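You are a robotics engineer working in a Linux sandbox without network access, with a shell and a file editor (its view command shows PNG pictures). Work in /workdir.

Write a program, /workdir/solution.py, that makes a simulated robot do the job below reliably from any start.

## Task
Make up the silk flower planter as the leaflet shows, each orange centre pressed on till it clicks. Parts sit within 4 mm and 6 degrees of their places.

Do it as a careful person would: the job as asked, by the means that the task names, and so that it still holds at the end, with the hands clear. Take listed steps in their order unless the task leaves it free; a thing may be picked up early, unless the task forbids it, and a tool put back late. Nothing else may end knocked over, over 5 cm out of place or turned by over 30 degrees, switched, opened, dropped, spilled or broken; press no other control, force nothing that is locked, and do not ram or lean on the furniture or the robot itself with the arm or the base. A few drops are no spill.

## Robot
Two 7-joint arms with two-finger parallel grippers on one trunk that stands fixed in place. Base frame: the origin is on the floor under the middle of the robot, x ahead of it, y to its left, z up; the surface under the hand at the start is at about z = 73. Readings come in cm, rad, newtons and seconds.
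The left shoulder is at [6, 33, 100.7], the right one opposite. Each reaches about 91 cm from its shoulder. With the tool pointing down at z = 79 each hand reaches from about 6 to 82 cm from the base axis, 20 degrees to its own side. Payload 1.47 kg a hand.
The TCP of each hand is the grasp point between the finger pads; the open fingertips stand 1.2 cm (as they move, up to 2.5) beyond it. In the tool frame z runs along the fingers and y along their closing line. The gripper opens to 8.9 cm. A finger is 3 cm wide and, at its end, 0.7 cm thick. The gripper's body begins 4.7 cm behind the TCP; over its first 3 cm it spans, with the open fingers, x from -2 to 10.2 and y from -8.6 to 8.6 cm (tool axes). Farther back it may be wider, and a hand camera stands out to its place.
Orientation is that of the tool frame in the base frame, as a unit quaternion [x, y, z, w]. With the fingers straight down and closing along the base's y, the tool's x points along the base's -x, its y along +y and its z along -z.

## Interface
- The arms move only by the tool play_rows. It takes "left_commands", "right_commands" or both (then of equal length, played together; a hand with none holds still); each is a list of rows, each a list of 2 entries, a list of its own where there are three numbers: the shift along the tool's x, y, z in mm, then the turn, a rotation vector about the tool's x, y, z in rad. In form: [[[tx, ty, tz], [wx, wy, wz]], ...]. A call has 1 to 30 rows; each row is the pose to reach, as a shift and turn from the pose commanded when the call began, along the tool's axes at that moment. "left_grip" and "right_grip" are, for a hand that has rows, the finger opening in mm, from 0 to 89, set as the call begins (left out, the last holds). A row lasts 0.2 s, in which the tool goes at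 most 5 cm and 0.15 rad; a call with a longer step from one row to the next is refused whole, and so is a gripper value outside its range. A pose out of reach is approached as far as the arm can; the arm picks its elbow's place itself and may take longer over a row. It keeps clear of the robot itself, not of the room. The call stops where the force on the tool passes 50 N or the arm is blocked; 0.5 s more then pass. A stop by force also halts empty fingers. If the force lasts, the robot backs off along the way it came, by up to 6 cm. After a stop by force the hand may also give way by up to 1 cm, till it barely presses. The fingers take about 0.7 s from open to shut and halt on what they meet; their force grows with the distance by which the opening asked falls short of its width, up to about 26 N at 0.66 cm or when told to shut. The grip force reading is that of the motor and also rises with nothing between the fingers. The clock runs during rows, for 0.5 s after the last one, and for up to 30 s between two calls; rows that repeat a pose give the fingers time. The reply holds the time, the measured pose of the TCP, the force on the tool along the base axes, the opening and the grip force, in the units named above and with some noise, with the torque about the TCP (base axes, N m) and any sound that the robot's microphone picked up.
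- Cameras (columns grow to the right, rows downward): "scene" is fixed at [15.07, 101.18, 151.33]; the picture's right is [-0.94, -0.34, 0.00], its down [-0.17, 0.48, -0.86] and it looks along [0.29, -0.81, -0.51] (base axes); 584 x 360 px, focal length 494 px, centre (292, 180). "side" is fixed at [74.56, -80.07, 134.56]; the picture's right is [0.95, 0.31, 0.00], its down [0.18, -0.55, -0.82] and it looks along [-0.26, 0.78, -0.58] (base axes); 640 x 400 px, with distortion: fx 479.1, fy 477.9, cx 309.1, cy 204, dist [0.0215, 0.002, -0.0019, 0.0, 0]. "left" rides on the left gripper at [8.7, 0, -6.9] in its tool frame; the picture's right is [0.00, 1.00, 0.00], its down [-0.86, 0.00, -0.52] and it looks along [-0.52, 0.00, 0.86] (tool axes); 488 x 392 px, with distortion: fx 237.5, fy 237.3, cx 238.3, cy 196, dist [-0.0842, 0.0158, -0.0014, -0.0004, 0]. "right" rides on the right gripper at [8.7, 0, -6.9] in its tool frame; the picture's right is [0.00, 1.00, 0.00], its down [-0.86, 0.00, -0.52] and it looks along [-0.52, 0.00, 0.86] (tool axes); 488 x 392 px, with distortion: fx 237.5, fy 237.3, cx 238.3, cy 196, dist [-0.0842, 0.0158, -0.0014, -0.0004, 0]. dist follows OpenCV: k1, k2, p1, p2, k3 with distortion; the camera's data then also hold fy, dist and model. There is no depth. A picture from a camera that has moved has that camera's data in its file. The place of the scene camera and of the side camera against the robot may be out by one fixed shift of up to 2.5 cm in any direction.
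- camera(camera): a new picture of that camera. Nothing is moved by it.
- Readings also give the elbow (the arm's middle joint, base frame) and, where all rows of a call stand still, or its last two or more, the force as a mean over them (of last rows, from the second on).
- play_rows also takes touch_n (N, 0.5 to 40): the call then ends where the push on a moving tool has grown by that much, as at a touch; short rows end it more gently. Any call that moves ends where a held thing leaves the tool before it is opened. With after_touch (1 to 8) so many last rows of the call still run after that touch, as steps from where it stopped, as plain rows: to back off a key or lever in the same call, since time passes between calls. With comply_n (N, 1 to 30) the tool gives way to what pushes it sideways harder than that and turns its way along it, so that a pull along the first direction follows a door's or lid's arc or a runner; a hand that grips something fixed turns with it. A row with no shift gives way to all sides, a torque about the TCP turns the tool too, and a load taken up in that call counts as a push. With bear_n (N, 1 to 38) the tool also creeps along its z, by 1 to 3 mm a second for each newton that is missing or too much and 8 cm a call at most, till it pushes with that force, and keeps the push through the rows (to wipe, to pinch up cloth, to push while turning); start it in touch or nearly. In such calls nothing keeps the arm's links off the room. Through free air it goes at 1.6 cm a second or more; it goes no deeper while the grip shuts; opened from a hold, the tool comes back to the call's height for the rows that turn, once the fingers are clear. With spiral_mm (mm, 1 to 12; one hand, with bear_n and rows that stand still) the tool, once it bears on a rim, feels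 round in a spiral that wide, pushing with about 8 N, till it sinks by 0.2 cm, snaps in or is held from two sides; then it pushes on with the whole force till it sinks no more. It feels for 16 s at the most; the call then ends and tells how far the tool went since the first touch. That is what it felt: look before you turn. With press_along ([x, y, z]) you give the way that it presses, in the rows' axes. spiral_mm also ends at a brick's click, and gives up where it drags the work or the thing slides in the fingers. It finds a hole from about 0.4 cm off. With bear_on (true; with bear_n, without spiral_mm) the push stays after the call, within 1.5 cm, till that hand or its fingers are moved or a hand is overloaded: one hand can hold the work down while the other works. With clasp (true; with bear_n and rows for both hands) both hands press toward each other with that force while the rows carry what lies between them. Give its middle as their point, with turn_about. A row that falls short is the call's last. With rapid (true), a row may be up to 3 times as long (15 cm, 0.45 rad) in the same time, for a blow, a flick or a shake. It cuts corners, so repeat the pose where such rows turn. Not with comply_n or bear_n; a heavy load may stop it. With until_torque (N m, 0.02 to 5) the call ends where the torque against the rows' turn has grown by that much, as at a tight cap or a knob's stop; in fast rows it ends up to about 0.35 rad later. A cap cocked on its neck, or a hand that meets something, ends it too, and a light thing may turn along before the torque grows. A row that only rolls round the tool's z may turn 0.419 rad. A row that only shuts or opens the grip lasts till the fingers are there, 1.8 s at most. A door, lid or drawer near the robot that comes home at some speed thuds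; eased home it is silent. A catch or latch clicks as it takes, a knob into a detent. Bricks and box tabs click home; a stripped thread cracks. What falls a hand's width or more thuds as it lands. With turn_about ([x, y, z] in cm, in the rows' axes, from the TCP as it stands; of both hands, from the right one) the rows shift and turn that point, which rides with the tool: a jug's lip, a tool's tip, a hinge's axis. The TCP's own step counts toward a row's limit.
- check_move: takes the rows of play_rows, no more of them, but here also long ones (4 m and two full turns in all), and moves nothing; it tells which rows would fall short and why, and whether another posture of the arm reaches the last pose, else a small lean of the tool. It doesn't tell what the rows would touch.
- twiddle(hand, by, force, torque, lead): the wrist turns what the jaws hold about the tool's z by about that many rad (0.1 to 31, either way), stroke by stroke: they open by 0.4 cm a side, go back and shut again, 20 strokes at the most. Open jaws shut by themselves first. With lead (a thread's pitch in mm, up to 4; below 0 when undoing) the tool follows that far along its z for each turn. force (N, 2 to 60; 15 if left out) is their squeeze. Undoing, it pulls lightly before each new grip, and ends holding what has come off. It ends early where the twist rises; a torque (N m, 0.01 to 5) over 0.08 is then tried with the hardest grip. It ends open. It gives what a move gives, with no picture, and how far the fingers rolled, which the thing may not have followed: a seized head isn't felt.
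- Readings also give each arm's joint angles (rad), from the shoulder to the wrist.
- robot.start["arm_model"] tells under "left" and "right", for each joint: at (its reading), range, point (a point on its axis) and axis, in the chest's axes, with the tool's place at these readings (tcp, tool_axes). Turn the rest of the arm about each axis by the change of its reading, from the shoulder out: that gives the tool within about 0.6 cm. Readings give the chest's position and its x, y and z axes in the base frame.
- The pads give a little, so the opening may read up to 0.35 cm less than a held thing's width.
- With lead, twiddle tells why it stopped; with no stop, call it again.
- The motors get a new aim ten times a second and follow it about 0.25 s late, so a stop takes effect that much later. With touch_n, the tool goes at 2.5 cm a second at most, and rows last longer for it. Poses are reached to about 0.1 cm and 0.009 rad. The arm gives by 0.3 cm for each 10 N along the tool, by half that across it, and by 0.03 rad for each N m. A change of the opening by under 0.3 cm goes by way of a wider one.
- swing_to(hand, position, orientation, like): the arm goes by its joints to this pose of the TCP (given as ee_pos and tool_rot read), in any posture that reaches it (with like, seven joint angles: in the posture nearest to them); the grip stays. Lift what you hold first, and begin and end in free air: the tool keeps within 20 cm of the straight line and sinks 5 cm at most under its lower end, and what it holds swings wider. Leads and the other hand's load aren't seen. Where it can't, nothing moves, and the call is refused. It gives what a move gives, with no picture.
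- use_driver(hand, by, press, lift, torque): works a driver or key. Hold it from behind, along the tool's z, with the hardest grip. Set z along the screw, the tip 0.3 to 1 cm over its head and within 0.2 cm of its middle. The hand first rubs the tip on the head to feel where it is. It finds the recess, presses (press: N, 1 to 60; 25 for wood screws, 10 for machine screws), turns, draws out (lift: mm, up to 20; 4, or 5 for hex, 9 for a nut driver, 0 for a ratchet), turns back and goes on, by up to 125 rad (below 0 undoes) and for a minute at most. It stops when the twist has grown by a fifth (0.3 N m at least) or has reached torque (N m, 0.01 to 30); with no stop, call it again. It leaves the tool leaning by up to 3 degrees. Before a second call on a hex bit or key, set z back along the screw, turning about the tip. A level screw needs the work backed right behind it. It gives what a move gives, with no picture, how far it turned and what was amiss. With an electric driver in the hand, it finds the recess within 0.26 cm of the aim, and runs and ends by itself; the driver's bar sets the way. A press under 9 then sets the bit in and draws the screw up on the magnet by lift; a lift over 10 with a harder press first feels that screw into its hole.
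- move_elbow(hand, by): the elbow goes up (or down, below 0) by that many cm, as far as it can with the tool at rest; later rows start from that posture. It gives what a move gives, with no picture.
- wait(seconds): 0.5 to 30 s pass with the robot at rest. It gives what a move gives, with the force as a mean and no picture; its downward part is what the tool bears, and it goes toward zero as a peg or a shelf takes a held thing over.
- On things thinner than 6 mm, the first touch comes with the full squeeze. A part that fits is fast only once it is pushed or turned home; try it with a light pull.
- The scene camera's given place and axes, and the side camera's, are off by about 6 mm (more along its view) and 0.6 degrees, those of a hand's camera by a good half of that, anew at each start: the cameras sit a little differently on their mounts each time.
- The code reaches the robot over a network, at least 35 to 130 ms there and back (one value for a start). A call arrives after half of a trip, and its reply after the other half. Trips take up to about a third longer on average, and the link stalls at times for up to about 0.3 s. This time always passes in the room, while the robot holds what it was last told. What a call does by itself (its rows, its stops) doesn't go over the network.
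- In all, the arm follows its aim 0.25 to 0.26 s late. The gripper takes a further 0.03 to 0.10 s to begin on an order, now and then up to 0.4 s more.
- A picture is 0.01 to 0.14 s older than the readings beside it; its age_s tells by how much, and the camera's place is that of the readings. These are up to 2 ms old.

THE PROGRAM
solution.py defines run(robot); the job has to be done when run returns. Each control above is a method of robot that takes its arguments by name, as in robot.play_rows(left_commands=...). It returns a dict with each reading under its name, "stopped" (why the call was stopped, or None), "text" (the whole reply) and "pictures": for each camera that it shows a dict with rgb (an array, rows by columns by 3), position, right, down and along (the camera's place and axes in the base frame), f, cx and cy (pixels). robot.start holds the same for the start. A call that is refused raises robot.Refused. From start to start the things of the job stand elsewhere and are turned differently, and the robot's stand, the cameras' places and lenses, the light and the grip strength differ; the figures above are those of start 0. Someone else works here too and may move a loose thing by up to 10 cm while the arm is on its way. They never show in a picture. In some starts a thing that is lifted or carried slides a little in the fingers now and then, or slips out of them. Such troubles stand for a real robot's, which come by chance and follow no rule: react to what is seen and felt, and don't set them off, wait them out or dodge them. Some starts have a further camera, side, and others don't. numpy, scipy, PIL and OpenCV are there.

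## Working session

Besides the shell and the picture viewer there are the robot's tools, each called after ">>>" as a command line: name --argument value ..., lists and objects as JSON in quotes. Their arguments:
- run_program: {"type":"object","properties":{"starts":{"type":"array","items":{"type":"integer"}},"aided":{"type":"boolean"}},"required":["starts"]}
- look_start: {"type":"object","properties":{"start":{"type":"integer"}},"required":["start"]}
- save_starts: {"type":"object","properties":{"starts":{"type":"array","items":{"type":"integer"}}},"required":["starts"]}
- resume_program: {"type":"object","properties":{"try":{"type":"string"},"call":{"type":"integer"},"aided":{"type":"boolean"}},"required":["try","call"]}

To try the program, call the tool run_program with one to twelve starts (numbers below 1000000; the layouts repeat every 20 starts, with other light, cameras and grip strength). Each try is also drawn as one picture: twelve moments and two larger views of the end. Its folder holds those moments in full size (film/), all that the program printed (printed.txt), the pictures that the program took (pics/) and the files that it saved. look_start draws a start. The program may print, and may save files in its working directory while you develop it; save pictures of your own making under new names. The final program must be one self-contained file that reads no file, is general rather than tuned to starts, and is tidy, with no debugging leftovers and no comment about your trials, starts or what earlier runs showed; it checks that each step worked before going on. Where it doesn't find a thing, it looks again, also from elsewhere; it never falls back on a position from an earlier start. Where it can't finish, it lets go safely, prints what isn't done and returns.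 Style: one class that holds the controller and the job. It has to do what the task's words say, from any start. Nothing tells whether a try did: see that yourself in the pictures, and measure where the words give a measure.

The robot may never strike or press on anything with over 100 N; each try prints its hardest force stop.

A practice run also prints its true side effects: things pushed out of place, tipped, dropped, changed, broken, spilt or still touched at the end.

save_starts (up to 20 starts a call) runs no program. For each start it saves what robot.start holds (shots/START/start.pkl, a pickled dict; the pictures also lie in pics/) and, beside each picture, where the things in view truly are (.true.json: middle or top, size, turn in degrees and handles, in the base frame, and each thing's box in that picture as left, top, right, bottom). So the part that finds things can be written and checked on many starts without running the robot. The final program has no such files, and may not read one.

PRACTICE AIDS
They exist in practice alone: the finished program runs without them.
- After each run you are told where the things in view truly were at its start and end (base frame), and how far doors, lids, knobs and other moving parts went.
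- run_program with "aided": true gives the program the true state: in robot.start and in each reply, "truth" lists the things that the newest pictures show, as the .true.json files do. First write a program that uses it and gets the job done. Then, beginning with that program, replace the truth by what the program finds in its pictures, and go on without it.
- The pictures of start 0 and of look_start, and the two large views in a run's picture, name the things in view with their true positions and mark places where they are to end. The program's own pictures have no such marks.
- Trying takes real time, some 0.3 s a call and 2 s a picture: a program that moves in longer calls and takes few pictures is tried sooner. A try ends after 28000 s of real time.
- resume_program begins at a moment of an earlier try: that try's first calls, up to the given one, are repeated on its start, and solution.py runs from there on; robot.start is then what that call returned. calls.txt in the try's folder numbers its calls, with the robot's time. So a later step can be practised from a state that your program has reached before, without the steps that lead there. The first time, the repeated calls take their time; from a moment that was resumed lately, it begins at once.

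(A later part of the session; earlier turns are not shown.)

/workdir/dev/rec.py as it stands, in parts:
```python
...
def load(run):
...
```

```bash
cd /workdir; cat src/f_find.py; cat src/g_hand.py; cat src/h_job.py
```

```text
    # ---------------------------------------------------------------- lost parts

    def look(self, point, yaw, lean, distance, terrain, opening=FULL_OPENING, pitch=0):
        """A list with one picture of the point, or an empty one if the arm gets to no place for it."""
        for _ in range(3):
            pose = self.vantage(point, yaw, lean, distance, terrain, opening or self.opening(), pitch)
            if pose is not None and self.try_travel(pose, opening):
                return [self.photograph()]
        return []

    def use_nearer(self, point):
        """Changes hands if the point lies well on the other's side."""
        self.use("left" if point[1] > 10 else "right" if point[1] < -10 else self.hand)

    def blobs(self, part, views):
        """Clouds of points at which the views show the part's colour and nothing known accounts for it."""
        for view in views:
            known = self.outline(Record(view=view, low=0, zoom=1, seen=view.open), self.lookalikes(part))
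            view.masks["stray"] = self.mask(view, part.colour) * (1 - cv2.dilate(known, np.ones((7, 7), np.uint8)))
        heights = np.arange(0.4, 17, 0.5)
        score = np.stack([self.votes(views, "stray", height) - self.votes(views, "table", height) for height in heights], -1)
        score[self.stains[part.colour] | (self.clutter > 8)] = 0
        labels, _ = ndimage.label(score > 1.5, np.ones((3, 3, 3)))
        blobs = []
        for label, box in enumerate(ndimage.find_objects(labels), 1):
            values = score[box] * (labels[box] == label)
            index = np.argwhere(values > 0.7 * values.max()) + [side.start for side in box]
            if len(index) > 7:
                points = np.c_[index[:, :2] * MAP_CELL + MAP_ORIGIN, self.table + heights[index[:, 2]]]
                blobs.append((values.max() ** 2 * min(len(index), 60), points))
        return [points for _, points in sorted(blobs, key=lambda blob: -blob[0])]

    def resting_ways(self, part, blob):
        """Copies of the part where the blob is, in all the ways that it could have come to rest there."""
        form = KINDS[part.kind]
        middle = blob.mean(0)
        along = bearing(np.linalg.eigh(np.cov(blob.T))[1][:, 2])
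        yaws = [along] if part.kind in LENGTHS else [along + 90] if part.kind == "stem" else range(0, 180, 45)
        tilts = (70, -70) if part.kind in ("leaf", "calyx", "large", "small") else (90, -90)
        turns = [(along, 0), (along, 180)] + list(product(yaws, tilts))
        heart = np.mean([piece.mean(0) for piece in form.shape], axis=0) if part.kind != "stem" else 6 * UP
        over_planter = np.all(abs((middle - self.planter.at) @ spin(self.planter.yaw)) < [4.5, 12.8, 20])
        ways = []
        for yaw, tilt in turns:
            axes = Rotation.from_euler("ZX", [yaw, tilt], degrees=True).as_matrix()
            lowest = (np.vstack(form.shape + [np.zeros((1, 3))]) @ axes.T)[:, 2].min()
            at = middle - axes @ heart
            levels = [self.table + PLANTER_TOP * over_planter - lowest]
            if abs(at[2] - levels[0]) > 1.0:
                levels.append(max(at[2], self.table - lowest))
            for level in levels:
                ways.append(Record(**{**vars(part), "at": np.r_[at[:2], level], "axes": axes, "hole": None}))
        for hole in HOLES:
            if np.linalg.norm((middle - self.hole(hole))[:2]) < 1.5:
                at = np.r_[self.hole(hole)[:2], self.table + form.seat]
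                ways.append(Record(**{**vars(part), "at": at, "axes": spin(along), "hole": hole}))
        return ways

    def fit_freely(self, part, way, views, tilting):
        """Fits a way of resting to the views: its place and yaw, or its height and tilt as well."""
        form = KINDS[part.kind]
        heart = way.at + form.level * way.axes[:, 2]
        body = np.vstack(form.shape + [np.zeros((1, 3))])

        def pose(values):
            x, y, yaw, z, *tilt = np.r_[values, np.zeros(3)][:6]
            axes = Rotation.from_rotvec(0.35 * np.r_[tilt, 0]).as_matrix() @ spin(20 * yaw) @ way.axes
            at = heart + [x, y, z] - form.level * axes[:, 2]
            return at + UP * max(self.table - (at + body @ axes.T)[:, 2].min(), 0), axes

        best, overlaps = self.fit(part, views, "whole", lambda values: self.pieces(way, *pose(values), whole=True),
                                  [0.5] * (6 if tilting else 3), 2.0)
        at, axes = pose(best)
        return Record(**{**vars(way), "at": at, "axes": axes, "overlap": overlaps.mean()})

    def recognise(self, part, blob, views):
        """Works out from close views how the part lies where the blob is. Returns a copy of it lying so."""
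        blob = min(self.blobs(part, views) + [blob + 3 * UP], key=lambda near: np.linalg.norm(near.mean(0) - blob.mean(0)))
        for view in views:
            view.masks["whole"] = np.maximum(self.mask(view, part.colour), self.mask(view, "green") * (part.kind == "bow"))
        ways = sorted((self.fit_freely(part, way, views, False) for way in self.resting_ways(part, blob)),
                      key=lambda way: -way.overlap)
        tilted = max((self.fit_freely(part, way, views, True) for way in ways[:3]), key=lambda way: way.overlap)
        tilted = self.fit_freely(part, tilted, views, True)
        tilted.hole = None
        level = max((way for way in ways if abs(way.axes[2, 2]) > 0.99), key=lambda way: way.overlap)
        log('  WAYS', [(round(float(np.degrees(np.arccos(np.clip(w.axes[2, 2], -1, 1))))), round(float(w.at[2] - self.table), 1), w.hole, round(float(w.overlap), 2)) for w in ways[:4] + [level, tilted]])  #D
        return level if level.overlap > tilted.overlap - 0.04 else tilted

    def locate(self, part):
        """Looks for a lost part in ever wider circles, and notes where and how it lies."""
        views, tried, best = [], [], Record(overlap=0)
        for reach, yaws in ((0, (20, 90, 170)), (14, (0, 90, 180, 270)), (30, range(30, 360, 60))):
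            terrain = self.terrain()
            for yaw in yaws:
                point = np.clip(part.at + reach * heading(yaw), [32, -48, self.table + 2], [78, 48, self.table + 2])
                self.use_nearer(point)
                views += self.look(point, yaw * SIDE[self.hand], 24, 30, terrain)
            for blob in self.blobs(part, views)[:3]:
                spot = blob.mean(0)
                if best.overlap > 0.66 or any(np.linalg.norm(spot - other) < 1.5 for other in tried):
                    continue
                tried.append(spot)
                self.use_nearer(spot)
                close = [view for yaw in (10, 100, 190) for view in
                         self.look(spot, yaw * SIDE[self.hand], 38, 22 if part.kind in PICKS else 17, self.terrain())]
                log('  BLOB', part.kind, spot.round(1), len(blob), len(close))  #D
                dump('examine', job=self, part=part, blob=blob, n=len(close))  #D
                if len(close) > 1:
                    found = self.recognise(part, blob, close)
                    best = max(best, found, key=lambda way: way.overlap)
                    self.clutter = np.minimum(self.clutter, self.skyline(close))
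            if best.overlap > 0.5:
                suits = best.hole in self.open_holes(part.kind) and part.colour in (best.hole, "green", "red")
                part.at, part.axes, part.hole, part.lost = best.at, best.axes, best.hole if suits else None, False
                log('  FOUND', part.kind, part.at.round(1), 'tilt', round(np.degrees(np.arccos(np.clip(part.axes[2, 2], -1, 1)))), part.hole, round(best.overlap, 2), 'TRUE', nearest(self, part))  #D
                return
        raise RuntimeError(f"the {part.colour} {part.kind} is lost")

    # ---------------------------------------------------------------- handling

    def foot(self):
        """Where the held part's foot is."""
        at, axes = self.tool(self.hand)
        return at + axes @ self.held.foot

    def lose(self, part, reason):
        part.lost, part.hole = True, None
        raise RuntimeError(f"the {part.colour} {part.kind} {reason}")

    def check_hold(self):
        """Makes sure that what the hand took is still in its fingers."""
        if self.held and self.opening() < 0.5 * self.held.width:
            part = self.held.part
            part.at, self.held = self.foot(), None
            self.lose(part, "slipped out of the fingers")

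    def check_slide(self):
        """Makes sure that the held part has not turned in the fingers."""
        self.check_hold()
        if abs(self.opening() - self.held.width) > 0.13:
            raise RuntimeError(f"the {self.held.part.kind} has shifted in the fingers")

    def inspect(self, part, grip, yaw):
        """Looks at a standing part from near by and notes just where it is."""
        form = KINDS[part.kind]
        tall = part.kind == "stem"
        views = self.look(part.at + form.level * UP, yaw + 45 * SIDE[self.hand] * tall, 24, 17 + 4 * tall,
                          self.terrain(), max(grip.opening, 5.0), grip.pitch)
        if views:
            seen = self.measure(part, views)
            log('  inspect', part.kind, (seen.at - part.at).round(2), round(wrapped(bearing(seen.axes[:, 0]) - bearing(part.axes[:, 0])), 1), round(seen.overlap, 2))  #D
            if seen.overlap < (0.4 if part.moves > 3 or tall else 0.6):
                part.moves += 1
                self.lose(part, "is not where it was")
            part.at, part.axes = seen.at, seen.axes

    def pick(self, part, grip):
        """Takes a part up."""
        self.use(grip.hand)
        terrain = self.surroundings(part)
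        if self.standing(part):
            self.inspect(part, grip, self.grasp(part, grip, terrain)[1][3])
        cost, pose = self.grasp(part, grip, terrain)
        if not np.isfinite(cost):
            raise RuntimeError(f"there is no room for the fingers at the {part.kind}")
        log('  grasp', pose.round(1), round(cost, 1))  #D
        top = np.vstack(self.pieces(part, whole=True))[:, 2].max()
        above = raised(pose, max(top + 1.0 - pose[2] + fingertip(grip.width), 1.5))
        self.travel(above, grip.opening, [pose])
        self.settle(above)
        there = self.slide(pose, 0.35, touch=4)
        if there:
            self.settle(pose)
            self.set_fingers(0)
        if not there or abs(self.opening() - grip.width) > 0.42:
            log('  BAD GRASP', there, self.opening())  #D
            if not there or self.opening() > 0.2:
                self.shunned[self.hand].append(pose)
            self.set_fingers(grip.opening)
            self.slide(above)
            self.lose(part, "could not be gripped")
        at, axes = self.tool(self.hand)
        foot = (part.at - at) @ axes * [1, 0, 1] + [0, GRIP_SHIFT, 0]
        axes = tool_axes(pose[3:]).T @ part.axes
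        self.held = Record(part=part, hand=self.hand, foot=foot, axes=axes, pitch=upright_pitch(axes[:, 2]), turn=grip.turn,
                           width=self.opening(), opening=grip.opening, sure=self.standing(part))
        self.slide(raised(pose, 3.0), 0.8)
        self.check_hold()

    def let_go(self, hole=None, wider=0.8):
        """Opens the fingers and lifts them clear of the part."""
        held = self.held
        part, form = held.part, KINDS[held.part.kind]
        at, axes = self.tool(self.hand)
        top = max((at + (held.foot + form.bulk @ held.axes.T) @ axes.T)[:, 2].max(), self.entry(part.kind) if hole else 0)
        part.at = np.r_[self.foot()[:2], self.table + (form.seat if hole else 0)]
        part.axes, part.hole = spin(self.pose[self.hand][3] + held.turn), hole
        self.held = None
        self.set_fingers(min(held.width + wider, FULL_OPENING))
        self.slide(raised(self.pose[self.hand], max(top + 1.2 + fingertip(held.width) - at[2], 2.0)), 1.0)

    def release_pitch(self):
        """The pitch at which to put the held part down: upright if the hand can lean so far.

        Else a tall part is laid on its side, and a flat one is tipped far enough to fall on to its foot.
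        """
        pitch, kind = self.held.pitch, self.held.part.kind
        low, high = pitch_limits(KINDS[kind].level + 0.7)
        if low <= pitch <= high:
            return pitch
        if kind in ("bow", "stem", "centre"):
            return np.clip(pitch - 90 * np.sign(pitch), *pitch_limits(1.0))
        return np.clip(pitch, *pitch_limits(4.2 if kind == "leaf" else 3.4))

    def set_down(self):
        """Puts the held part on a roomy spot near the planter, best where both hands reach it."""
        held = self.held
        part, form = held.part, KINDS[held.part.kind]
        pitch = self.release_pitch()
        upright = pitch == held.pitch
        body = (held.foot + form.bulk @ held.axes.T) @ tool_axes([0, pitch, 0]).T
        base = np.r_[(body.max(0) + body.min(0))[:2] / 2, body[:, 2].min()]
        hold = Record(pitch=pitch, foot=base @ tool_axes([0, pitch, 0]))
        terrain = self.terrain(extra=self.flowers())
        room = ndimage.distance_transform_edt(self.bare & (terrain[0] <= self.table + 0.01)) * MAP_CELL
        spots = np.array([(x, y, self.table) for x in np.arange(27, self.planter.at[0], 1.5) for y in np.arange(-39, 40, 1.5)])
        spots = spots[room[cells(spots)] > np.linalg.norm((body - base)[:, :2], axis=1).max() + 0.5]
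        spots = spots[np.linalg.norm(spots - part.at, axis=1) > 4]
        worth = np.minimum(room[cells(spots)], 7.0 if upright else 10.0)
        worth -= 0.1 * np.linalg.norm(spots[:, :2] - [self.planter.at[0] - 16, 0], axis=1)
        plain = [grip for grip in self.grips(part.kind) if not grip.turn and not grip.pitch]
        level = [np.full(MAP_SHAPE, self.table + 0.1)] * 2
        rise = max(self.shortfall(level, self.poses_for(hold, spots[:1].sum(0))[:1], held.opening, 0)[0], 0.1) if len(spots) else 0
        options = []
        for index in np.argsort(-worth)[:160:2]:
            cost, pose = self.best_pose(self.hand, self.poses_for(hold, spots[index] + rise * UP), terrain, (held.width, held.opening), 3.5)
            if np.isfinite(cost):
                there = Record(kind=part.kind, at=spots[index], axes=spin(pose[3] + held.turn))
                options.append((cost - worth[index] + sum(min(self.grasp(there, grip, terrain)[0], 6) for grip in plain), pose))
        if not options:
            raise RuntimeError(f"there is no room to set the {part.kind} down")
        pose = min(options, key=lambda option: option[0])[1]
        log('  set down', pose.round(1), 'part pitch', round(held.pitch), 'rise', round(rise, 1))  #D
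        self.travel(raised(pose, 1.2), then=[pose])
        self.slide(raised(pose, -0.5 if rise < 0.3 else 0), 0.1, touch=2.5)
        self.check_hold()
        self.let_go(wider=0.8 if upright else 2.5)
        part.moves += 1
        part.lost = not held.sure

    def feel_in(self, pose, target):
        """Lowers the held part on to its hole or stem till it is home at the pose. Returns whether it got there.

        Each touch short of that tells where the opening is not, and on a hole's chamfer, how far off it is.
        """
        kind = self.held.part.kind
        form = KINDS[kind]
        rest = self.table + form.seat + form.drop
        grid = np.stack(np.meshgrid(*[np.arange(-0.7, 0.71, 0.025)] * 2, indexing="ij"), -1)
        prior = np.exp(-np.linalg.norm(grid @ spin(pose[3])[:2, :2] / [0.15, 0.1], axis=-1))
        catch = 0.08 if kind in PICKS else 0.14
        level, misses = self.entry(kind), []
        self.heard = ""
        for _ in range(16 if kind in PICKS else 10):
            belief = prior.copy()
            if misses:
                off = np.array([np.linalg.norm(grid - miss[:2], axis=-1) for miss in misses])
                belief *= np.prod(1 - 0.9 * np.exp(-(off / catch) ** 4), axis=0)
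                if kind in PICKS:
                    rims = np.array(misses)[:, 2, None, None] + np.maximum(0.35 - off, 0)
                    belief *= np.prod(0.05 + np.exp(-0.5 * ((rims - rims.mean(0)) / 0.06) ** 2), axis=0)
            shift = grid[np.unravel_index(ndimage.gaussian_filter(belief, 0.7 * catch / 0.025).argmax(), belief.shape)]
            trial = pose + np.r_[shift, 0, 0, 0, 0]
            self.settle(raised(trial, level - rest + 0.45))
            if kind == "leaf" and level == self.entry(kind) and self.slide(raised(trial, STEM_SHOULDER - form.seat - form.drop + 0.45), 0.15, touch=2.5):
                level, catch, misses = self.table + STEM_SHOULDER, 0.1, []
                self.settle(raised(trial, level - rest + 0.45))
            if not self.reading["stopped"]:
                self.slide(raised(trial, -0.3 * (not form.drop)), 0.12, touch=5 if kind in PICKS else 2.5)
            foot = self.foot()
            log('  probe', shift.round(2), 'foot', (foot - target)[:2].round(2), 'over seat', round(foot[2] - rest, 2), 'over entry', round(foot[2] - self.entry(kind), 2), self.heard)  #D
            if kind == "centre" and foot[2] < level - 0.25 and self.press_home(trial):
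                return True
            self.check_hold()
            if kind != "centre" and foot[2] < rest + 0.25:
                return True
            if foot[2] < level - 0.8:
                catch, level, misses = 0.08, foot[2], []
            misses.append(np.r_[(foot - target)[:2], foot[2]])
            self.slide(raised(self.pose[self.hand], 0.5))
            if abs(self.opening() - self.held.width) > 0.13:
                break
        self.slide(raised(trial, self.entry(kind) - rest + 1.5), 0.5)
        self.check_hold()
        return False

    def press_home(self, pose):
        """Presses the held centre down, harder each time and at last with a higher grip. Returns whether it clicked."""
        for force in (12, 17, 22, 22):
            if "snap" in self.heard:
                break
            self.slide(raised(pose, -0.9), 0.06, touch=force)
            log('  push', force, round(self.foot()[2] - self.table - KINDS["centre"].seat, 2), self.heard)  #D
            if "snap" not in self.heard:
                self.slide(raised(pose, 0.05))
                if force > 20 and self.foot()[2] < self.entry("centre"):
                    self.set_fingers(self.held.width + 0.6)
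                    self.slide(raised(pose, 0.2))
                    self.set_fingers(0)
        return "snap" in self.heard

    def follow_planter(self):
        """Looks whether the planter still stands where it did, and if not, takes up its new place."""
        terrain = self.terrain(extra=[self.planter.at + revolved((16, 0), (16, 17))])
        top = self.planter.at + PLANTER_TOP * UP
        views = [view for yaw in (0, 60) for view in self.look(top, yaw * SIDE[self.hand], 24, 36, terrain, None)]
        for at, across in self.mossy(views):
            turn = wrapped(across - self.planter.yaw, 180)
            if 0.8 < np.linalg.norm(at - self.planter.at) + abs(turn) / 5 < 25:
                log('  PLANTER MOVED', (at - self.planter.at).round(1), round(turn, 1))  #D
                for part in self.parts:
                    if part.hole:
                        part.at, part.axes = at + spin(turn) @ (part.at - self.planter.at), spin(turn) @ part.axes
                self.planter = Record(at=at, yaw=self.planter.yaw + turn)
                return True
        return False

    def install(self, holes, doubting=True):
        """Puts the held part in the one of these holes that it reaches best, or leaves it in the hand."""
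        held = self.held
        kind, form = held.part.kind, KINDS[held.part.kind]
        settings = [(*self.setting(kind, held, hole, self.terrain(self.built(hole))), hole) for hole in holes]
        cost, pose, hole = min(settings, key=lambda setting: setting[0])
        if not np.isfinite(cost) or abs(held.pitch) > 70:
            return
        log('  setting', hole, pose.round(1), round(cost, 1))  #D
        self.travel(raised(pose, self.hover(kind) - self.table - form.seat - form.drop), then=[pose])
        self.check_slide()
        view = self.photograph()
        dump('hover', part=held.part, job=self)  #D
        if kind in PICKS:
            target, unround = self.round_middle(view, self.hole(hole), 0.6, 1.15, 0.45)
            there = unround < 0.3
            log('  ring', (target - self.hole(hole)).round(2), round(unround, 2))  #D
        else:
            under = sorted(self.built(hole), key=lambda part: part.at[2])
            target, there = under[0].at, self.shows(under[-1], view)
        if not there and doubting:
            log('  DOUBT')  #D
            self.follow_planter()
            return self.install(holes, False)
        target = target if there or kind not in PICKS else self.hole(hole)
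        pose[:2] += (target - self.hole(hole))[:2]
        if kind in HUBS:
            guess = self.foot() + HUBS[kind][0] * UP
            middle, unround = self.round_middle(view, guess, *HUBS[kind][1:], 0.3)
            log('  hub', ((middle - guess) @ spin(pose[3])).round(2), round(unround, 2), 'w', self.opening())  #D
            if unround < 0.3:
                held.foot = held.foot + (middle - guess) @ self.tool(self.hand)[1]
                pose[:3] -= middle - guess
        if not self.feel_in(pose, target):
            held.sure = False
            raise RuntimeError(f"the {kind} would not go into its place")
        self.let_go(hole)
        held.part.at[:2], held.part.moves = target[:2], 0
        truth(self, hole)  #D
        dump('after', part=held.part, job=self)  #D

    def straighten(self, part, error):
        """Turns a leaf pair or the bow into line with the planter by pushing on its wings with the open fingers."""
        away = wrapped(self.planter.yaw, 180)
        level, half_width = WING_EDGES[part.kind]
        opening, back = (5.2, 2.6) if abs(error) < 25 else (3.4, 4.2)
        edge = part.at + level * UP - (half_width + back) * heading(away)
        poses = []
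        for pitch in (45, -45, 52, -52, 38, -38):
            angles = (away + 180 * (pitch < 0), pitch, 0)
            end = [np.sign(pitch) * 1.5 - 0.6 / np.sin(np.radians(pitch)), 0, fingertip(opening)]
            poses.append(np.r_[edge - tool_axes(angles) @ end, angles])
        terrain = self.terrain([part])
        ways = [(*self.best_pose(hand, poses, terrain, (opening,), 3.0, np.arange(6) // 2 + 0.5 * (hand != self.hand)), hand)
                for hand in SIDE]
        cost, start, hand = min(ways, key=lambda way: way[0])
        part.moves += 1
        log('  STRAIGHTEN', part.kind, part.hole, round(error, 1), hand, start, round(cost, 1))  #D
        if not np.isfinite(cost):
            return
        self.use(hand)
        forward, sideways = np.r_[heading(away), 0, 0, 0], np.r_[heading(away + 90), 0, 0, 0]
        self.travel(raised(start, 1.5), opening, [start])
        self.slide(start, 0.4, touch=2.5)
        if abs(error) < 55:
            self.settle(start + 0.3 * forward)
            self.slide(start + (back + 0.12) * forward, 0.12, touch=2.5)
        elif self.slide(start + (back - 1.4) * forward, 0.2, touch=2.5):
            self.slide(start + (back - 1.4) * forward - 4.5 * np.sign(error) * sideways, 0.2, touch=2.5)
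        self.slide(self.pose[hand] - back * forward, 0.5)
        self.slide(raised(self.pose[hand], 2.0))

    # ---------------------------------------------------------------- the job

    def open_holes(self, kind):
        """The holes that still lack a part of this kind."""
        return [hole for hole in (["bow"] if kind == "bow" else FLOWERS) if all(part.kind != kind for part in self.built(hole))]

    def fetch(self, kind):
        """Brings one part of a kind to its place, or does what has to come before that."""
        holes = self.open_holes(kind)
        plan = self.plan_rescue(kind, holes) or kind in ("bow", "stem", "leaf") and self.plan_clearing() or self.plan_next(kind, holes)
        log('PLAN', plan.part.kind, plan.holes, plan.part.at.round(1), plan.grip.hand, plan.grip.pitch, plan.grip.turn)  #D
        self.pick(plan.part, plan.grip)
        if plan.holes:
            self.install(plan.holes)

    def review(self, kind):
        """Looks the planter over after a step and straightens one thing that has turned. Returns whether all was well."""
        views = self.look(self.planter.at + 8 * UP, wrapped(self.planter.yaw, 180), 20 if kind in ("bow", "stem", "leaf") else 38,
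                          27, self.terrain())
        for part in self.parts * len(views):
            if part.hole and part.kind == kind != "centre" and part.moves < 2 and not self.shows(part, views[0]):
                part.moves += 1
                self.lose(part, "is not in its place")
            if part.hole and part.kind in LENGTHS:
                seen = max((self.measure(part, views, 1.5, turn) for turn in (0, 45, 90, 135)), key=lambda seen: seen.overlap)
                error = wrapped(bearing(seen.axes[:, 0]) - self.planter.yaw - 90, 180)
                log('  review', part.kind, part.hole, round(error, 1), round(seen.overlap, 2), 'TRUE', nearest(self, part))  #D
                if seen.overlap > 0.5:
                    part.axes = seen.axes
                    if abs(error) > 3 and part.moves < 4:
                        self.straighten(part, error)
                        return False
        return True

    def do_step(self, kind):
        """Puts all parts of a kind in their places, and goes on from each mishap till one keeps coming back."""
        mishaps = Counter()
        for _ in range(80):
            lost = [part for part in self.parts if part.lost]
            try:
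                if self.held:
                    self.set_down()
                elif lost:
                    self.locate(lost[0])
                elif self.open_holes(kind):
                    self.fetch(kind)
                elif self.review(kind):
                    return
            except (RuntimeError, self.robot.Refused) as mishap:
                log('MISHAP', mishap)  #D
                mishaps[str(mishap)] += 3 if "is lost" in str(mishap) else 1
                if mishaps[str(mishap)] > 5:
                    raise RuntimeError(mishap) from None
        raise RuntimeError(f"the {kind} step did not come to an end")

    def leave(self):
        """Puts down what the hand may still hold and takes the hand clear."""
        if self.held:
            try:
                self.set_down()
            except RuntimeError:
                self.slide(raised(self.pose[self.hand], self.table - self.foot()[2]), 0.3, touch=3)
                self.let_go()
        self.park()

    def make_up(self):
        steps = list(KINDS)
        try:
            self.survey()
            dump('survey', job=self)  #D
            while steps:
                self.do_step(steps[0])
                steps.pop(0)
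            print("The planter is made up.")
        except (RuntimeError, self.robot.Refused) as trouble:
            print(f"Stopped because {trouble}. Steps not done: {', '.join(steps)}.")
        try:
            self.leave()
        except (RuntimeError, self.robot.Refused) as trouble:
            print(f"The hand could not be parked: {trouble}.")


def run(robot):
    robot = debug(robot)  #D
    PlanterMaker(robot).make_up()
```

```bash
cd /workdir; cat dev/dbg.py; cat dev/off.py; cat dev/dry.py; cat dev/summ.py; ls tmp tmp/src_v2 runs
```

```text
import pickle, copy, numpy as np
from rec import Rec
np.set_printoptions(suppress=True, linewidth=200)
R=None; D=None
def debug(robot):
    global R,D
    R=Rec(robot); D=open('dump.pkl','wb'); return R
def log(*a):
    if R: R.log(*a)
    else: print(*a)
def dump(tag,job=None,**kw):
    if not R: return
    st={k:v for k,v in vars(job).items() if k not in ('robot','clutter','bare','reading') or (tag=='survey' and k in('clutter','bare'))}
    st['reading']={k:v for k,v in job.reading.items() if k!='pictures'}
    pickle.dump((tag,R.n,R.npic,st,kw),D); D.flush()
def truth(job,hole):
    T=R.last_truth
    if not T: return
    h=job.hole(hole)
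    log('  TRUE',[(t['name'].replace('flower ','')[:10],np.round(np.array(t['centre'][:2])-h[:2],1).tolist(),round(t['foot_top_z'][0]-73,1),t['yaw'],t['tilt']) for t in T if np.linalg.norm(np.array(t['centre'][:2])-h[:2])<3 and 'planter' not in t['name']])
def nearest(job,part):
    T=(R and R.last_truth) or []; key={'large':'large '+part.colour,'small':'small '+part.colour}.get(part.kind,part.kind)
    T=[t for t in T if key in t['name']]
    if not T: return None
    c=part.at+part.axes[:,2]*(6.5 if part.kind=='stem' else 0.6)
    t=min(T,key=lambda t:np.linalg.norm(np.array(t['centre'][:2])-c[:2]))
    yaw=round((t['yaw']-job.planter.yaw)%180-90,1)
    return (np.round(np.array(t['centre'][:2])-c[:2],1).tolist(),round(t['foot_top_z'][0]-73,1),'yaw',yaw,'tilt',t['tilt'])
import os,json
def sabotage(job,poses):
    """practice only: lets go of the held part on the way, to exercise the recovery"""
    cfg=json.load(open('/workdir/dev/cfg.json'))
    if not R or not job.held or not job.held.sure or len(poses)<6: return poses
    if 'rng_' not in R.__dict__:
        R.__dict__['rng_']=np.random.default_rng(int(1000*abs(job.planter.at[0]))); R.__dict__['drops_']=[]
    rng=R.__dict__['rng_']; done=R.__dict__['drops_']; kind=job.held.part.kind
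    if done.count(kind)>=cfg.get('each',1) or rng.random()>cfg['p'].get(kind,0): return poses
    done.append(kind); k=int(rng.integers(len(poses)//2,len(poses))); job.play(poses[:k])
    pose=poses[k-1].copy(); tilt=pose+np.r_[0,0,0,0,rng.choice([-1,1])*rng.uniform(*cfg['tilt']),rng.normal(0,6)]
    tilt[2]+=max(job.shortfall(job.terrain(),np.linspace(pose,tilt,6),job.held.opening,2,job.held.foot[None]).max()+1,0)
    f0=job.foot()
    if job.within_reach(job.hand,tilt[None])[0]: job.slide(pose*[1,1,0,1,1,1]+tilt*[0,0,1,0,0,0]); job.slide(tilt)
    log('SABOTAGE',kind,((job.foot()-job.planter.at)@__import__('core').spin(job.planter.yaw)).round(1),round(tilt[4]-pose[4]))
    job.set_fingers(min(job.held.width+1.5,8.9)); job.slide(job.pose[job.hand]+np.r_[0,0,3,0,0,0]); job.set_fingers(0); job.check_hold()
    return job.steps([poses[-1]],3)
import sys; sys.path.insert(0,'/workdir/dev')
from pic import *
from core import *
import core,time
np.set_printoptions(suppress=True,precision=2,linewidth=200)
class Run:
    def __init__(s,name):
        s.dir=R(name); s.L=load(s.dir); s.cams=[]; last=next(r for n,nm,kw,r in s.L if 'left_ee_pos' in r)
        for n,nm,kw,r in s.L:
            if 'left_ee_pos' in r: last=r
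            if nm=='camera': s.cams.append((kw['camera'],{**last,**r}))
        s.D=[]
        try:
            with open(s.dir+'/dump.pkl','rb') as f:
                while True: s.D.append(pickle.load(f))
        except (EOFError,FileNotFoundError): pass
    def job(s,i=None):
        j=PlanterMaker(Record(start=s.cams[0][1]))
        if i is not None:
            vars(j).update(s.D[0][3]); vars(j).update(s.D[i][3])
        return j
    def view(s,j,k):
        h,r=s.cams[k]; keep=j.hand,j.reading; j.hand=h; j.reading=r; j.robot=Record(camera=lambda camera:r); v=j.photograph(); j.hand,j.reading=keep; v.rgb=np.exp(v.log)-6; return v
"""planner only: the job on a stored survey, with a robot that does as told"""
import sys; sys.path.insert(0,'/workdir/dev')
from off import *
class Dry(PlanterMaker):
    def tool(s,h): return s.pose[h][:3].copy(),tool_axes(s.pose[h][3:])
    def opening(s): return s.w[s.hand]
    def play(s,poses,opening=None,touch=None):
        s.pose[s.hand]=poses[-1]; s.maxs=max(s.maxs,s.stretch(s.hand,poses).max()); s.mins=min(s.mins,s.stretch(s.hand,poses).min())
        if opening is not None: s.w[s.hand]=opening or s.want
        return True
    def photograph(s): return None
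    def peek(s,*a): pass
    def measure(s,part,views,margin=0): return Record(**{**vars(part),'overlap':0.9})
    def round_middle(s,*a): return None,1
    def pick(s,part,grip): s.want=grip.width; return super().pick(part,grip)
    def feel_in(s,kind,pose,target): s.pose[s.hand]=pose; return True
    def survey(s): pass
def dry(state,verbose=False):
    j=Dry.__new__(Dry); vars(j).update(state); j.w={h:8.9 for h in SIDE}; j.pose={h:REST[h].copy() for h in SIDE}; j.maxs=0; j.mins=99; j.heard=''
    out=[]
    def lg(*a):
        if verbose: print(*a)
        if a[0]=='PLAN': out.append(f'{a[1][:3]}:{a[4][0]}{a[5]}{"T" if a[6] else ""}{"" if a[7] else "*"}({a[8]:.0f})')
        if a[0]=='CLEAR': out.append(f'[{a[1][:3]}:{a[4][0]}{a[5]}{"T" if a[6] else ""}({a[7]:.0f})]')
        if 'VANT' in a[0]: out.append('NOVANT')
    core.log=lg; core.truth=lambda *a:None; core.dump=lambda *a,**k:None
    PlanterMaker.round_middle=lambda s,v,g,*a:(g,1); Dry.round_middle=PlanterMaker.round_middle
    t=time.time(); j.make_up(); print('  ',' '.join(out),round(time.time()-t),'s',round(j.mins),round(j.maxs,1))
if __name__=='__main__':
    runs=sorted(glob.glob('/workdir/runs/01[12]*/job.pkl'))
    for run in (runs[int(sys.argv[1])::2] if len(sys.argv[1])==1 else [r for r in runs if sys.argv[1]+'/' in r]):
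        print(run[14:-8],end=' '); dry(pickle.load(open(run,'rb')),len(sys.argv)>2)
import sys,re,glob
import numpy as np
def vec(l): return np.array([float(x) for x in re.search(r'\[([^\]]*)\]',l).group(1).split()])
for run in sorted(sum([glob.glob('/workdir/runs/'+a+'*') for a in sys.argv[1:]],[])):
    print('==',run[14:]); L=open(run+'/log.txt').read().split('\n'); blocks=[]; pic=call=''
    for l in L:
        if l.startswith('  #'):
            call=l.split()[0]
            if ' pic' in l: pic=l.split()[1]
            if 'stopped' in l and 'touch' not in l.split('stopped')[1][:45] and blocks: blocks[-1].append(('  STOP '+l[l.index('stopped'):][:150],call,pic))
            continue
        if l.startswith(('PLAN','CLEAR')): blocks.append([])
        if blocks: blocks[-1].append((l,call,pic))
    for b in blocks:
        notes=[]; closed=None; pr=[l for l,_,_ in b if 'probe' in l]
        for l,c,p in b[1:]:
            t=l.split()
            if not t: continue
            if t[0]=='peek':
                v=vec(l); rest=l.split(']')[1].split(); ya,ov,w=float(rest[0]),float(rest[1]),float(rest[3])
                if t[1]=='closed': closed=v,ya,ov,w
                elif t[1] in('hover','down') and t[2]!='stem' and (np.abs(v-closed[0]).max()>0.2 or abs(ya-closed[1])>2 or abs(w-closed[3])>0.08): notes.append(f'SLID? {p} {(v-closed[0])[:2].round(2)} {ya-closed[1]:.1f} ov {closed[2]}>{ov} w {closed[3]}>{w}')
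                if t[1]=='closed' and (np.abs(v).max()>0.25 or abs(ya)>2.5) and t[2]!='stem': notes.append(f'closed {p} {v[:2]} {ya} w{w}')
            elif t[0] in('DROPPED','REFIND','BAD','NOT','NO','STOP') or t[0].isupper() and t[0]!='TRUE': notes.append(c+' '+p+' '+l.strip()[:170])
        if len(pr)>1: notes.append(f'{len(pr)} probes: '+' '.join(re.search(r'foot (\[.*\])',l).group(1).replace('  ',' ')+re.search(r'entry (\S+)',l).group(1) for l in pr[-6:]))
        if notes: print(b[0][1],b[0][0][:70],'|',' | '.join(notes))
runs:
002_start0
003_start0
004_start0
004_start15
005_start0
006_start15
007_start15
008_start15
009_start15
010_start15
011_start0
011_start15
012_start112
012_start134
012_start157
012_start178
012_start21
012_start42
012_start66
012_start87
013_start0
013_start112
013_start157
013_start42
014_start178
014_start203
014_start21
014_start224
014_start245
014_start268
014_start66
014_start87
015_start66

tmp:
W.pkl
a.png
a_004_start0.png
a_004_start15.png
all0.png
all1.png
b.png
c.png
cal.py
geo.py
geo2.py
o.py
o0.txt
o1.txt
probes.py
s0_left.png
s0_right.png
s0_scene.png
s0_side.png
side_0.png
side_1.png
side_2.png
side_3.png
side_4.png
src_v1
src_v2
t1.py
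t10.py
t11.py
t12.py
t13.py
t14.py
t15.py
t16.py
t17.py
t18.py
t19.py
t2.py
t20.py
t21.py
t3.py
t4.py
t5.py
t6.py
t7.py
t8.py
t9.py

tmp/src_v2:
a_head.py
b_move.py
c_see.py
d_survey.py
e_plan.py
f_job.py
```

```bash
cd /workdir; cat tmp/src_v2/f_job.py; cat dev/rec.py; grep -rn "check_move" runs/*/log.txt | head -5
```

```text
    # ---------------------------------------------------------------- handling

    def inspect(self, part, grip, yaw):
        """Looks at a part from near by and notes where it is. Returns whether it was there."""
        form = KINDS[part.kind]
        tall = part.kind == "stem"
        opening = max(grip.opening, 5.0)
        pose = self.vantage(self.hand, part.at + form.level * UP, yaw + 45 * SIDE[self.hand] * tall, 17 + 4 * tall,
                            self.terrain([part]), opening, grip.pitch)
        if pose is None:
            log('  NO VANTAGE')  #D
            return True
        self.travel(pose, opening)
        seen = self.measure(part, [self.photograph()])
        log('  inspect', part.kind, (seen.at - part.at).round(2), round(wrapped(bearing(seen.axes[:, 0]) - bearing(part.axes[:, 0])), 1), round(seen.overlap, 2))  #D
        if seen.overlap < 0.5:
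            return False
        part.at, part.axes = seen.at, seen.axes
        return True

    def refind(self, part):
        """Looks for a part that is no longer where it was, in ever wider circles."""
        views = []
        last = part.at.copy()
        for reach, yaws in ((0, (20, 90, 170)), (14, (0, 90, 180, 270))):
            for yaw in yaws:
                point = np.r_[(last + reach * heading(yaw))[:2], self.table + 5]
                self.use("left" if point[1] > 8 else "right" if point[1] < -8 else self.hand)
                pose = self.vantage(self.hand, point, yaw * SIDE[self.hand], 27, self.terrain([part]))
                if pose is not None:
                    self.travel(pose, FULL_OPENING)
                    views.append(self.photograph())
            known, self.parts = self.parts, [other for other in self.parts if other is not part]
            found = self.candidates(views, part.kind, part.colour)
            found = [new for new in found if all(np.linalg.norm((new.at - other.at)[:2]) > 1.5 for other in self.parts)]
            self.parts = known
            log('  REFIND', part.kind, last.round(1), [(p.at.round(1).tolist(), round(float(p.overlap), 2)) for p in found])  #D
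            dump('refind', job=self, part=part, n=len(views))  #D
            if found and found[0].overlap > 0.6:
                part.at, part.axes = found[0].at, found[0].axes
                return
        raise RuntimeError(f"the {part.colour} {part.kind} was lost")

    def pick(self, part, grip):
        """Takes a part up. Returns False if it has to be planned for anew."""
        form = KINDS[part.kind]
        self.use(grip.hand)
        terrain = self.terrain([part])
        if not self.inspect(part, grip, self.grasp(part, grip, terrain)[1][3]):
            self.refind(part)
            return False
        cost, pose = self.grasp(part, grip, terrain)
        if not np.isfinite(cost):
            return False
        log('  grasp', pose.round(1), round(cost, 1))  #D
        above = raised(pose, form.bulk[:, 2].max() - form.low + 1.0)
        self.travel(above, grip.opening)
        self.settle(above)
        there = self.slide(pose, 0.35, touch=5)
        if there and self.in_sight(part.at + form.level * UP, pose[:3] + tool_axes(pose[3:]) @ CAMERA, terrain):
            seen = self.measure(part, [self.photograph()], 0.5)
            there = seen.overlap > 0.3 and np.linalg.norm(seen.at - part.at) < 0.6
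            log('  at grasp', ((seen.at - part.at) @ spin(pose[3])).round(2), round(seen.overlap, 2), 'err', ((self.tool(self.hand)[0] - pose[:3]) @ spin(pose[3])).round(2))  #D
        if not there:
            self.slide(above)
            self.refind(part)
            return False
        self.set_fingers(0)
        if abs(self.opening() - grip.width) > 0.35:
            log('  BAD WIDTH', self.opening())  #D
            self.set_fingers(grip.opening)
            self.slide(above)
            return False
        at, axes = self.tool(self.hand)
        self.held = Record(**vars(grip), part=part, axes=tool_axes(pose[3:]).T @ part.axes)
        self.held.foot = (part.at - at) @ axes * [1, 0, 1]
        self.peek('closed')  #D
        self.slide(raised(pose, 3.0), 0.8)
        return self.holding()

    def peek(self, tag, view=None):  #D
        at, axes = self.tool(self.hand); part = self.held.part  #D
        copy = Record(**{**vars(part), "at": at + axes @ self.held.foot, "axes": axes @ self.held.axes})  #D
        parts, self.parts = self.parts, [p for p in self.parts if p is not part]  #D
        view = view or self.photograph(); seen = self.measure(copy, [view], 0.6); self.parts = parts  #D
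        log('  peek', tag, part.kind, ((seen.at - copy.at) @ spin(self.pose[self.hand][3])).round(2), round(wrapped(bearing(seen.axes[:, 0]) - bearing(copy.axes[:, 0])), 1), round(seen.overlap, 2), 'w', self.opening())  #D
        dump(tag, part=part, held=self.held, copy=copy, job=self)  #D

    def holding(self):
        """Whether the part is still in the fingers; if not, it is looked for."""
        part = self.held.part
        if self.gripping():
            return True
        log('  DROPPED', part.kind, self.foot().round(1))  #D
        part.at = np.r_[self.foot()[:2], self.table]
        self.held = None
        self.refind(part)
        return False

    def foot(self):
        """Where the held part's foot is."""
        at, axes = self.tool(self.hand)
        return at + axes @ self.held.foot

    def let_go(self, hole=None):
        """Opens the fingers and lifts them clear of the part."""
        held = self.held
        part, form = held.part, KINDS[held.part.kind]
        part.at, part.axes, part.hole = self.foot(), spin(self.pose[self.hand][3] + held.turn), hole
        part.at[2] = self.table + (form.seat if hole else 0)
        self.held = None
        self.set_fingers(min(held.width + 0.8, FULL_OPENING))
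        top = max(self.entry(part.kind) - part.at[2] if hole else 0, form.bulk[:, 2].max())
        self.slide(raised(self.pose[self.hand], top - form.low + 1.0), 1.0)

    def flowers(self):
        """The room that the finished flowers take."""
        return [np.r_[self.hole(name)[:2], self.table] + revolved((3.0, 0), (3.0, 16.3)) for name in FLOWERS]

    def set_down(self):
        """Stands the held part on a roomy spot near the planter, best where both hands reach it."""
        held = self.held
        form = KINDS[held.part.kind]
        terrain = self.terrain(extra=self.flowers())
        room = ndimage.distance_transform_edt(self.bare & (terrain[0] <= self.table + 0.01)) * MAP_CELL
        spots = np.array([(x, y, self.table) for x in np.arange(24, self.planter.at[0], 1.5) for y in np.arange(-39, 40, 1.5)])
        spots = spots[room[cells(spots)] > np.linalg.norm(form.bulk[:, :2], axis=1).max() + 0.5]
        spots = spots[np.linalg.norm(spots - held.part.at, axis=1) > 4]
        worth = np.minimum(room[cells(spots)], 7.0) - 0.1 * np.linalg.norm(spots[:, :2] - [self.planter.at[0] - 16, 0], axis=1)
        plain = [grip for grip in self.grips(held.part.kind) if not grip.turn and not grip.pitch]
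        options = []
        for index in np.argsort(-worth)[:120:2]:
            poses = self.poses_for(held, spots[index] + 0.1 * UP)
            cost, pose = self.best_pose(self.hand, poses, terrain, (held.width, held.opening), 3.5)
            if np.isfinite(cost):
                part = Record(kind=held.part.kind, at=spots[index], axes=spin(pose[3] + held.turn))
                options.append((cost - worth[index] + sum(min(self.grasp(part, grip, terrain)[0], 6) for grip in plain), pose))
        if not options:
            raise RuntimeError(f"there is no room to set the {held.part.kind} down")
        pose = min(options, key=lambda option: option[0])[1]
        log('  set down', pose.round(1))  #D
        self.travel(raised(pose, 1.2))
        if self.holding():
            self.peek('down')  #D
            self.slide(raised(pose, -0.5), 0.1, touch=2.5)
            self.let_go()

    def feel_in(self, kind, pose, target):
        """Lowers the held part onto its hole or stem till it is home at the pose. Returns whether it got there.

        Each touch short of that is a miss, and the lower it came on the chamfer, the nearer was the opening.
        """
        form = KINDS[kind]
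        rest = self.table + form.seat + form.drop
        grid = np.stack(np.meshgrid(*[np.arange(-0.9, 0.91, 0.025)] * 2, indexing="ij"), -1)
        across = grid @ spin(pose[3])[:2, :2]
        prior = np.exp(-np.hypot(across[..., 0] / 0.16, across[..., 1] / 0.11))
        catch = 0.08 if kind in ("bow", "stem") else 0.15
        level, misses = self.entry(kind), []
        self.heard = ""
        for _ in range(24):
            belief = prior.copy()
            if misses:
                off = np.array([np.linalg.norm(grid - miss[:2], axis=-1) for miss in misses])
                rims = np.array(misses)[:, 2, None, None] + np.maximum(0.35 - off, 0)
                belief *= np.prod(1 - 0.85 * np.exp(-(off / catch) ** 4), axis=0)
                belief *= np.prod(0.05 + np.exp(-0.5 * ((rims - rims.mean(0)) / 0.06) ** 2), axis=0)
            shift = grid[np.unravel_index(ndimage.gaussian_filter(belief, 0.7 * catch / 0.025).argmax(), belief.shape)]
            trial = pose + np.r_[shift, 0, 0, 0, 0]
            self.settle(raised(trial, level - rest + 0.5))
            self.slide(raised(trial, -0.3 * (not form.drop)), 0.12, touch=5)
            foot = self.foot()
            if kind == "centre" and "snap" not in self.heard and foot[2] < level - 0.3:
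                self.slide(raised(trial, -0.6), 0.06, touch=12)
                log('  push', round(foot[2] - rest, 2), round(self.foot()[2] - rest, 2), self.heard)  #D
                foot = self.foot()
            log('  probe', shift.round(2), 'foot', (foot - target)[:2].round(2), 'over seat', round(foot[2] - rest, 2), 'over entry', round(foot[2] - self.entry(kind), 2), self.heard)  #D
            if not self.gripping():
                return False
            if ("snap" in self.heard) if kind == "centre" else foot[2] < rest + 0.25:
                return True
            if len(misses) in (0, 5):  #D
                self.peek('miss')  #D
            miss = np.r_[(foot - target)[:2], foot[2]]
            if foot[2] < level - 0.8:
                prior = np.exp(-np.linalg.norm(grid - miss[:2], axis=-1) / 0.12)
                catch, level, misses = 0.08, foot[2], []
            misses.append(miss)
            self.slide(raised(self.pose[self.hand], 0.5))
        self.slide(raised(trial, self.entry(kind) - rest + 1.5), 0.5)
        return False

    def install(self, hole):
        """Puts the held part in its place. Returns whether it sits there."""
        part = self.held.part
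        kind, form = part.kind, KINDS[part.kind]
        cost, pose = self.setting(kind, self.held, hole, self.terrain(self.built(hole)))
        if not np.isfinite(cost):
            self.set_down()
            return False
        log('  setting', pose.round(1), round(cost, 1))  #D
        self.travel(raised(pose, self.entry(kind) - self.table - form.seat - form.drop + 3.5))
        if not self.holding():
            return False
        view = self.photograph()
        self.peek('hover', view)  #D
        target = self.hole(hole)
        if kind in ("bow", "stem"):
            middle, unround = self.round_middle(view, target, 0.6, 1.15, 0.45)
            log('  ring', (middle - target).round(2), round(unround, 2))  #D
            if unround < 0.25:
                pose[:2] += (middle - target)[:2]
                target = middle
        if not self.feel_in(kind, pose, target):
            log('  NOT IN')  #D
            if self.holding():
                self.set_down()
            return False
        self.let_go(hole)
        seen = self.measure(part, [self.photograph()], 0.5)  #D
        log('  after', (seen.at - part.at).round(2), round(wrapped(bearing(seen.axes[:, 0]) - self.planter.yaw - 90, 180), 1), round(seen.overlap, 2))  #D
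        dump('after', part=part, job=self)  #D
        truth(self, hole)  #D
        return True

    # ---------------------------------------------------------------- the job

    def clear_the_way(self):
        """Brings forward the parts that the flowers would shut in."""
        stems = [part for part in self.parts if part.kind == "stem"]
        for part in self.parts:
            grips = self.grips(part.kind)
            for _ in range(3 * (not part.hole and part.kind not in ("bow", "stem"))):
                later = self.terrain([part] + stems, self.flowers())
                if any(self.grasp(part, grip, later)[0] < grip.cost + 3.5 for grip in grips):
                    break
                now = self.terrain([part])
                cost, grip = min(((self.grasp(part, grip, now)[0], grip) for grip in grips), key=lambda way: way[0])
                if cost > min(self.grasp(part, grip, later)[0] for grip in grips) - 1 or not np.isfinite(cost):
                    break
                log('CLEAR', part.kind, part.colour, part.at.round(1), grip.hand, grip.pitch, grip.turn, round(cost, 1))  #D
                if self.pick(part, grip):
                    self.set_down()

    def do_step(self, kind):
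        """Puts all parts of a kind in their places."""
        holes = ["bow"] if kind == "bow" else list(FLOWERS)
        for _ in range(16):
            if kind in ("bow", "stem", "leaf"):
                self.clear_the_way()
            plan = self.choose(kind, holes)
            log('PLAN', kind, plan.hole, plan.part.at.round(1), plan.grip.hand, plan.grip.pitch, plan.grip.turn, plan.direct, round(plan.cost, 1))  #D
            if self.pick(plan.part, plan.grip):
                if not plan.direct:
                    self.set_down()
                elif self.install(plan.hole):
                    holes.remove(plan.hole)
            if not holes:
                return
        raise RuntimeError(f"a {kind} could not be put in its place")

    def make_up(self):
        try:
            self.survey()
            dump('survey', job=self)  #D
            for kind in KINDS:
                self.do_step(kind)
            print("The planter is made up.")
        except RuntimeError as trouble:
            print(f"Not finished: {trouble}.")
        self.travel(REST[self.hand])


def run(robot):
    robot = debug(robot)  #D
    PlanterMaker(robot).make_up()
"""development only: records calls and pictures"""
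import cv2, pickle, time, numpy as np
class Rec:
    def __init__(s, robot):
        s.r=robot; s.start=robot.start; s.Refused=robot.Refused
        s.f=open('log.txt','w'); s.p=open('rec.pkl','wb'); s.n=0; s.t0=time.time(); s.npic=0; s.last_truth=None
    def log(s,*a):
        print(*a,file=s.f,flush=True)
    def __getattr__(s,name):
        fn=getattr(s.r,name)
        def call(**kw):
            r=fn(**kw); s.n+=1
            if name=='camera':
                s.log(f'  #{s.n} pic{s.npic} {kw["camera"]}'); s.npic+=1; s.last_truth=r.get('truth')
            elif name=='check_move':
                if 'every row' not in r['text']: s.log(f'  #{s.n} check',r['text'][:300])
            else:
                hs=[h for h in('left','right') if h+'_commands' in kw or kw.get('hand')==h]
                for h in hs:
                    o={k:v for k,v in kw.items() if 'commands' not in k}
                    s.log(f'  #{s.n} t{r["time"]:.0f} {name if name!="play_rows" else ""}{h[0]} n{len(kw.get(h+"_commands",[]))}',r[h+'_ee_pos'],'F',r[h+'_ft_force'],'w',r[h+'_grip_width'],o or '',(r['stopped'] or '').replace("the commanded pose now lies on the row's line, as far along as the tool got",'').replace('the force on the tool changed by as much as was asked','touch')[:160],r.get('heard',''))
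            o={k:v for k,v in r.items() if k!='text' or name=='check_move'}
            if o.get('pictures'): o['pictures']={k:{**p,'rgb':cv2.imencode('.jpg',p['rgb'],[cv2.IMWRITE_JPEG_QUALITY,99,cv2.IMWRITE_JPEG_SAMPLING_FACTOR,cv2.IMWRITE_JPEG_SAMPLING_FACTOR_444])[1]} for k,p in o['pictures'].items()}
            pickle.dump((s.n,name,kw,o),s.p); s.p.flush()
            return r
        return call
def load(run):
    out=[]
    with open(run+'/rec.pkl','rb') as f:
        while True:
            try:
                out.append(pickle.load(f))
                for p in (out[-1][3].get('pictures') or {}).values():
                    if p['rgb'].ndim<3: p['rgb']=cv2.imdecode(p['rgb'],1)
            except EOFError: return out
```

```bash
cd /workdir; cat > tmp/t22.py <<'E'
import sys,glob; sys.path.insert(0,'/workdir/dev')
from rec import load
import pickle
for run in sorted(glob.glob('runs/00*'))+['runs/015_start66']:
    try:
        f=open(run+'/rec.pkl','rb')
    except Exception: continue
    k=0
    while True:
        try: e=pickle.load(f)
        except EOFError: break
        if e[1]=='check_move':
            k+=1
            if k<3 or 'every row' not in e[3].get('text',''): print(run,{a:(b if a!='pictures' else '') for a,b in e[3].items()})
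            if k>6: break
E
python tmp/t22.py | cut -c1-900 | head -20; grep -h "check" runs/*/log.txt runs/*/printed.txt | cut -c1-400 | head; cat dev/exp.py | head -70
```

```text
"""development only: experiments that go on from a dump of an earlier try"""
import sys; sys.path.insert(0,'/workdir/dev')
import pickle, numpy as np, dbg, core
from core import *
def dumps(run):
    D=[]
    with open(f'/workdir/runs/{run}/dump.pkl','rb') as f:
        try:
            while True: D.append(pickle.load(f))
        except EOFError: return D
def resumed(robot,run,n):
    D=dumps(run); robot=dbg.debug(robot)
    st=[d for d in D if d[1]==n][-1][3]
    j=PlanterMaker(Record(start=st['reading'])); vars(j).update([d for d in D if d[0]=='survey'][0][3]); vars(j).update(st); j.robot=robot
    dbg.dump('survey',job=j); return j
def truth_near(j,part,at):
    T=dbg.R.last_truth or []; key={'large':'large '+part.colour,'small':'small '+part.colour}.get(part.kind,part.kind)
    T=[t for t in T if key in t['name'] and all(np.linalg.norm(np.array(t['centre'][:2])-o.at[:2])>1 or abs(t['foot_top_z'][0]-o.at[2])>0.6 for o in j.parts if o is not part and o.kind==part.kind)]
    return min(T,key=lambda t:np.linalg.norm(np.array(t['centre'][:2])-at[:2])) if T else None
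def strays(j,part,views,near):
    for view in views:
        whole=Record(view=view,low=0,zoom=1,seen=view.open)
        view.masks['stray']=j.mask(view,part.colour)*(1-cv2.dilate(j.outline(whole,j.lookalikes(part)),np.ones((7,7),np.uint8)))
    H=np.r_[0.6:16:1.0]
    S=np.array([cv2.GaussianBlur(j.votes(views,'stray',h)-j.votes(views,'table',h),(0,0),1.5) for h in H])*j.bare
    k,a,b=np.unravel_index(S.argmax(),S.shape)
    return np.r_[np.array([a,b])*MAP_CELL+MAP_ORIGIN,j.table+H[k]],S.max()
def around(j,point,lean,dist,yaws,part):
    V=[]; t=j.terrain([part])
    for yaw in yaws:
        pose=j.vantage(point,yaw*SIDE[j.hand],lean,dist,t)
        if pose is not None: j.travel(pose,FULL_OPENING); V.append(j.photograph())
    return V
def drop(j,part,where,rng):
    t=j.terrain([part]); grips=j.grips(part.kind)
    cost,grip=min(((j.grasp(part,g,t)[0],g) for g in grips),key=lambda w:w[0])
    log('PLAN drop',part.kind,part.colour,part.at.round(1),grip.hand,grip.pitch,round(cost,1))
    if not np.isfinite(cost) or not j.pick(part,grip): return
    hole=j.hole(part.colour if part.colour in FLOWERS else 'bow' if part.kind=='bow' else rng.choice(FLOWERS))
    pose=j.pose[j.hand].copy(); foot=j.foot()
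    if where=='table':
        room=ndimage.distance_transform_edt(j.bare&(j.terrain()[0]<=j.table+0.01))*MAP_CELL
        C=np.c_[rng.uniform(34,j.planter.at[0]-8,40),rng.uniform(-30,30,40)]; C=C[SIDE[j.hand]*C[:,1]>-10]; c=C[room[cells(C)].argmax()]
        goal=np.r_[c,j.table+rng.uniform(3,16)]
    else:
        goal=np.r_[hole[:2]-[rng.choice([0,0,rng.uniform(0,3),rng.uniform(2,7)]),0]+rng.normal(0,0.15,2),j.entry(part.kind)+rng.uniform(0.8,2.5)]
    pose[:3]+=goal-foot; pose[3]=20*SIDE[j.hand]; j.travel(pose); at=j.foot()
    j.set_fingers(j.held.opening); j.held=None; j.parts=[p for p in j.parts if p is not part]
    n0=dbg.R.npic; V=around(j,np.r_[at[:2],j.table+2],24,30,(20,90,170),part); t=truth_near(j,part,at); p,s=strays(j,part,V,at)
    n1=dbg.R.npic
    if s>1.5:
        j.use("left" if p[1]>12 else "right" if p[1]<-12 else j.hand); around(j,p,40,17+5*(part.kind=='stem'),(0,90,180),part); t=truth_near(j,part,at) or t
    log('DROP',part.kind,'from',(at-[0,0,73]).round(1),'planter frame',((at-j.planter.at)@spin(j.planter.yaw)).round(1)[:2],'seen',((p-j.planter.at)@spin(j.planter.yaw)).round(1),round(float(s),1),'moved',np.linalg.norm((p-at)[:2]).round(1),t and (t['centre'][:2],t['foot_top_z'],t['tilt']),n0,n1,dbg.R.npic)
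    dbg.dump('drop',job=j,part=part,at=at,p=p,t=t,pics=(n0,n1,dbg.R.npic))
    if s>1.5:
        part.at=np.r_[p[:2],p[2]-0.6]; part.kind={'stem':'leaf','bow':'leaf'}.get(part.kind,part.kind); part.hole=None; j.parts.append(part)
```

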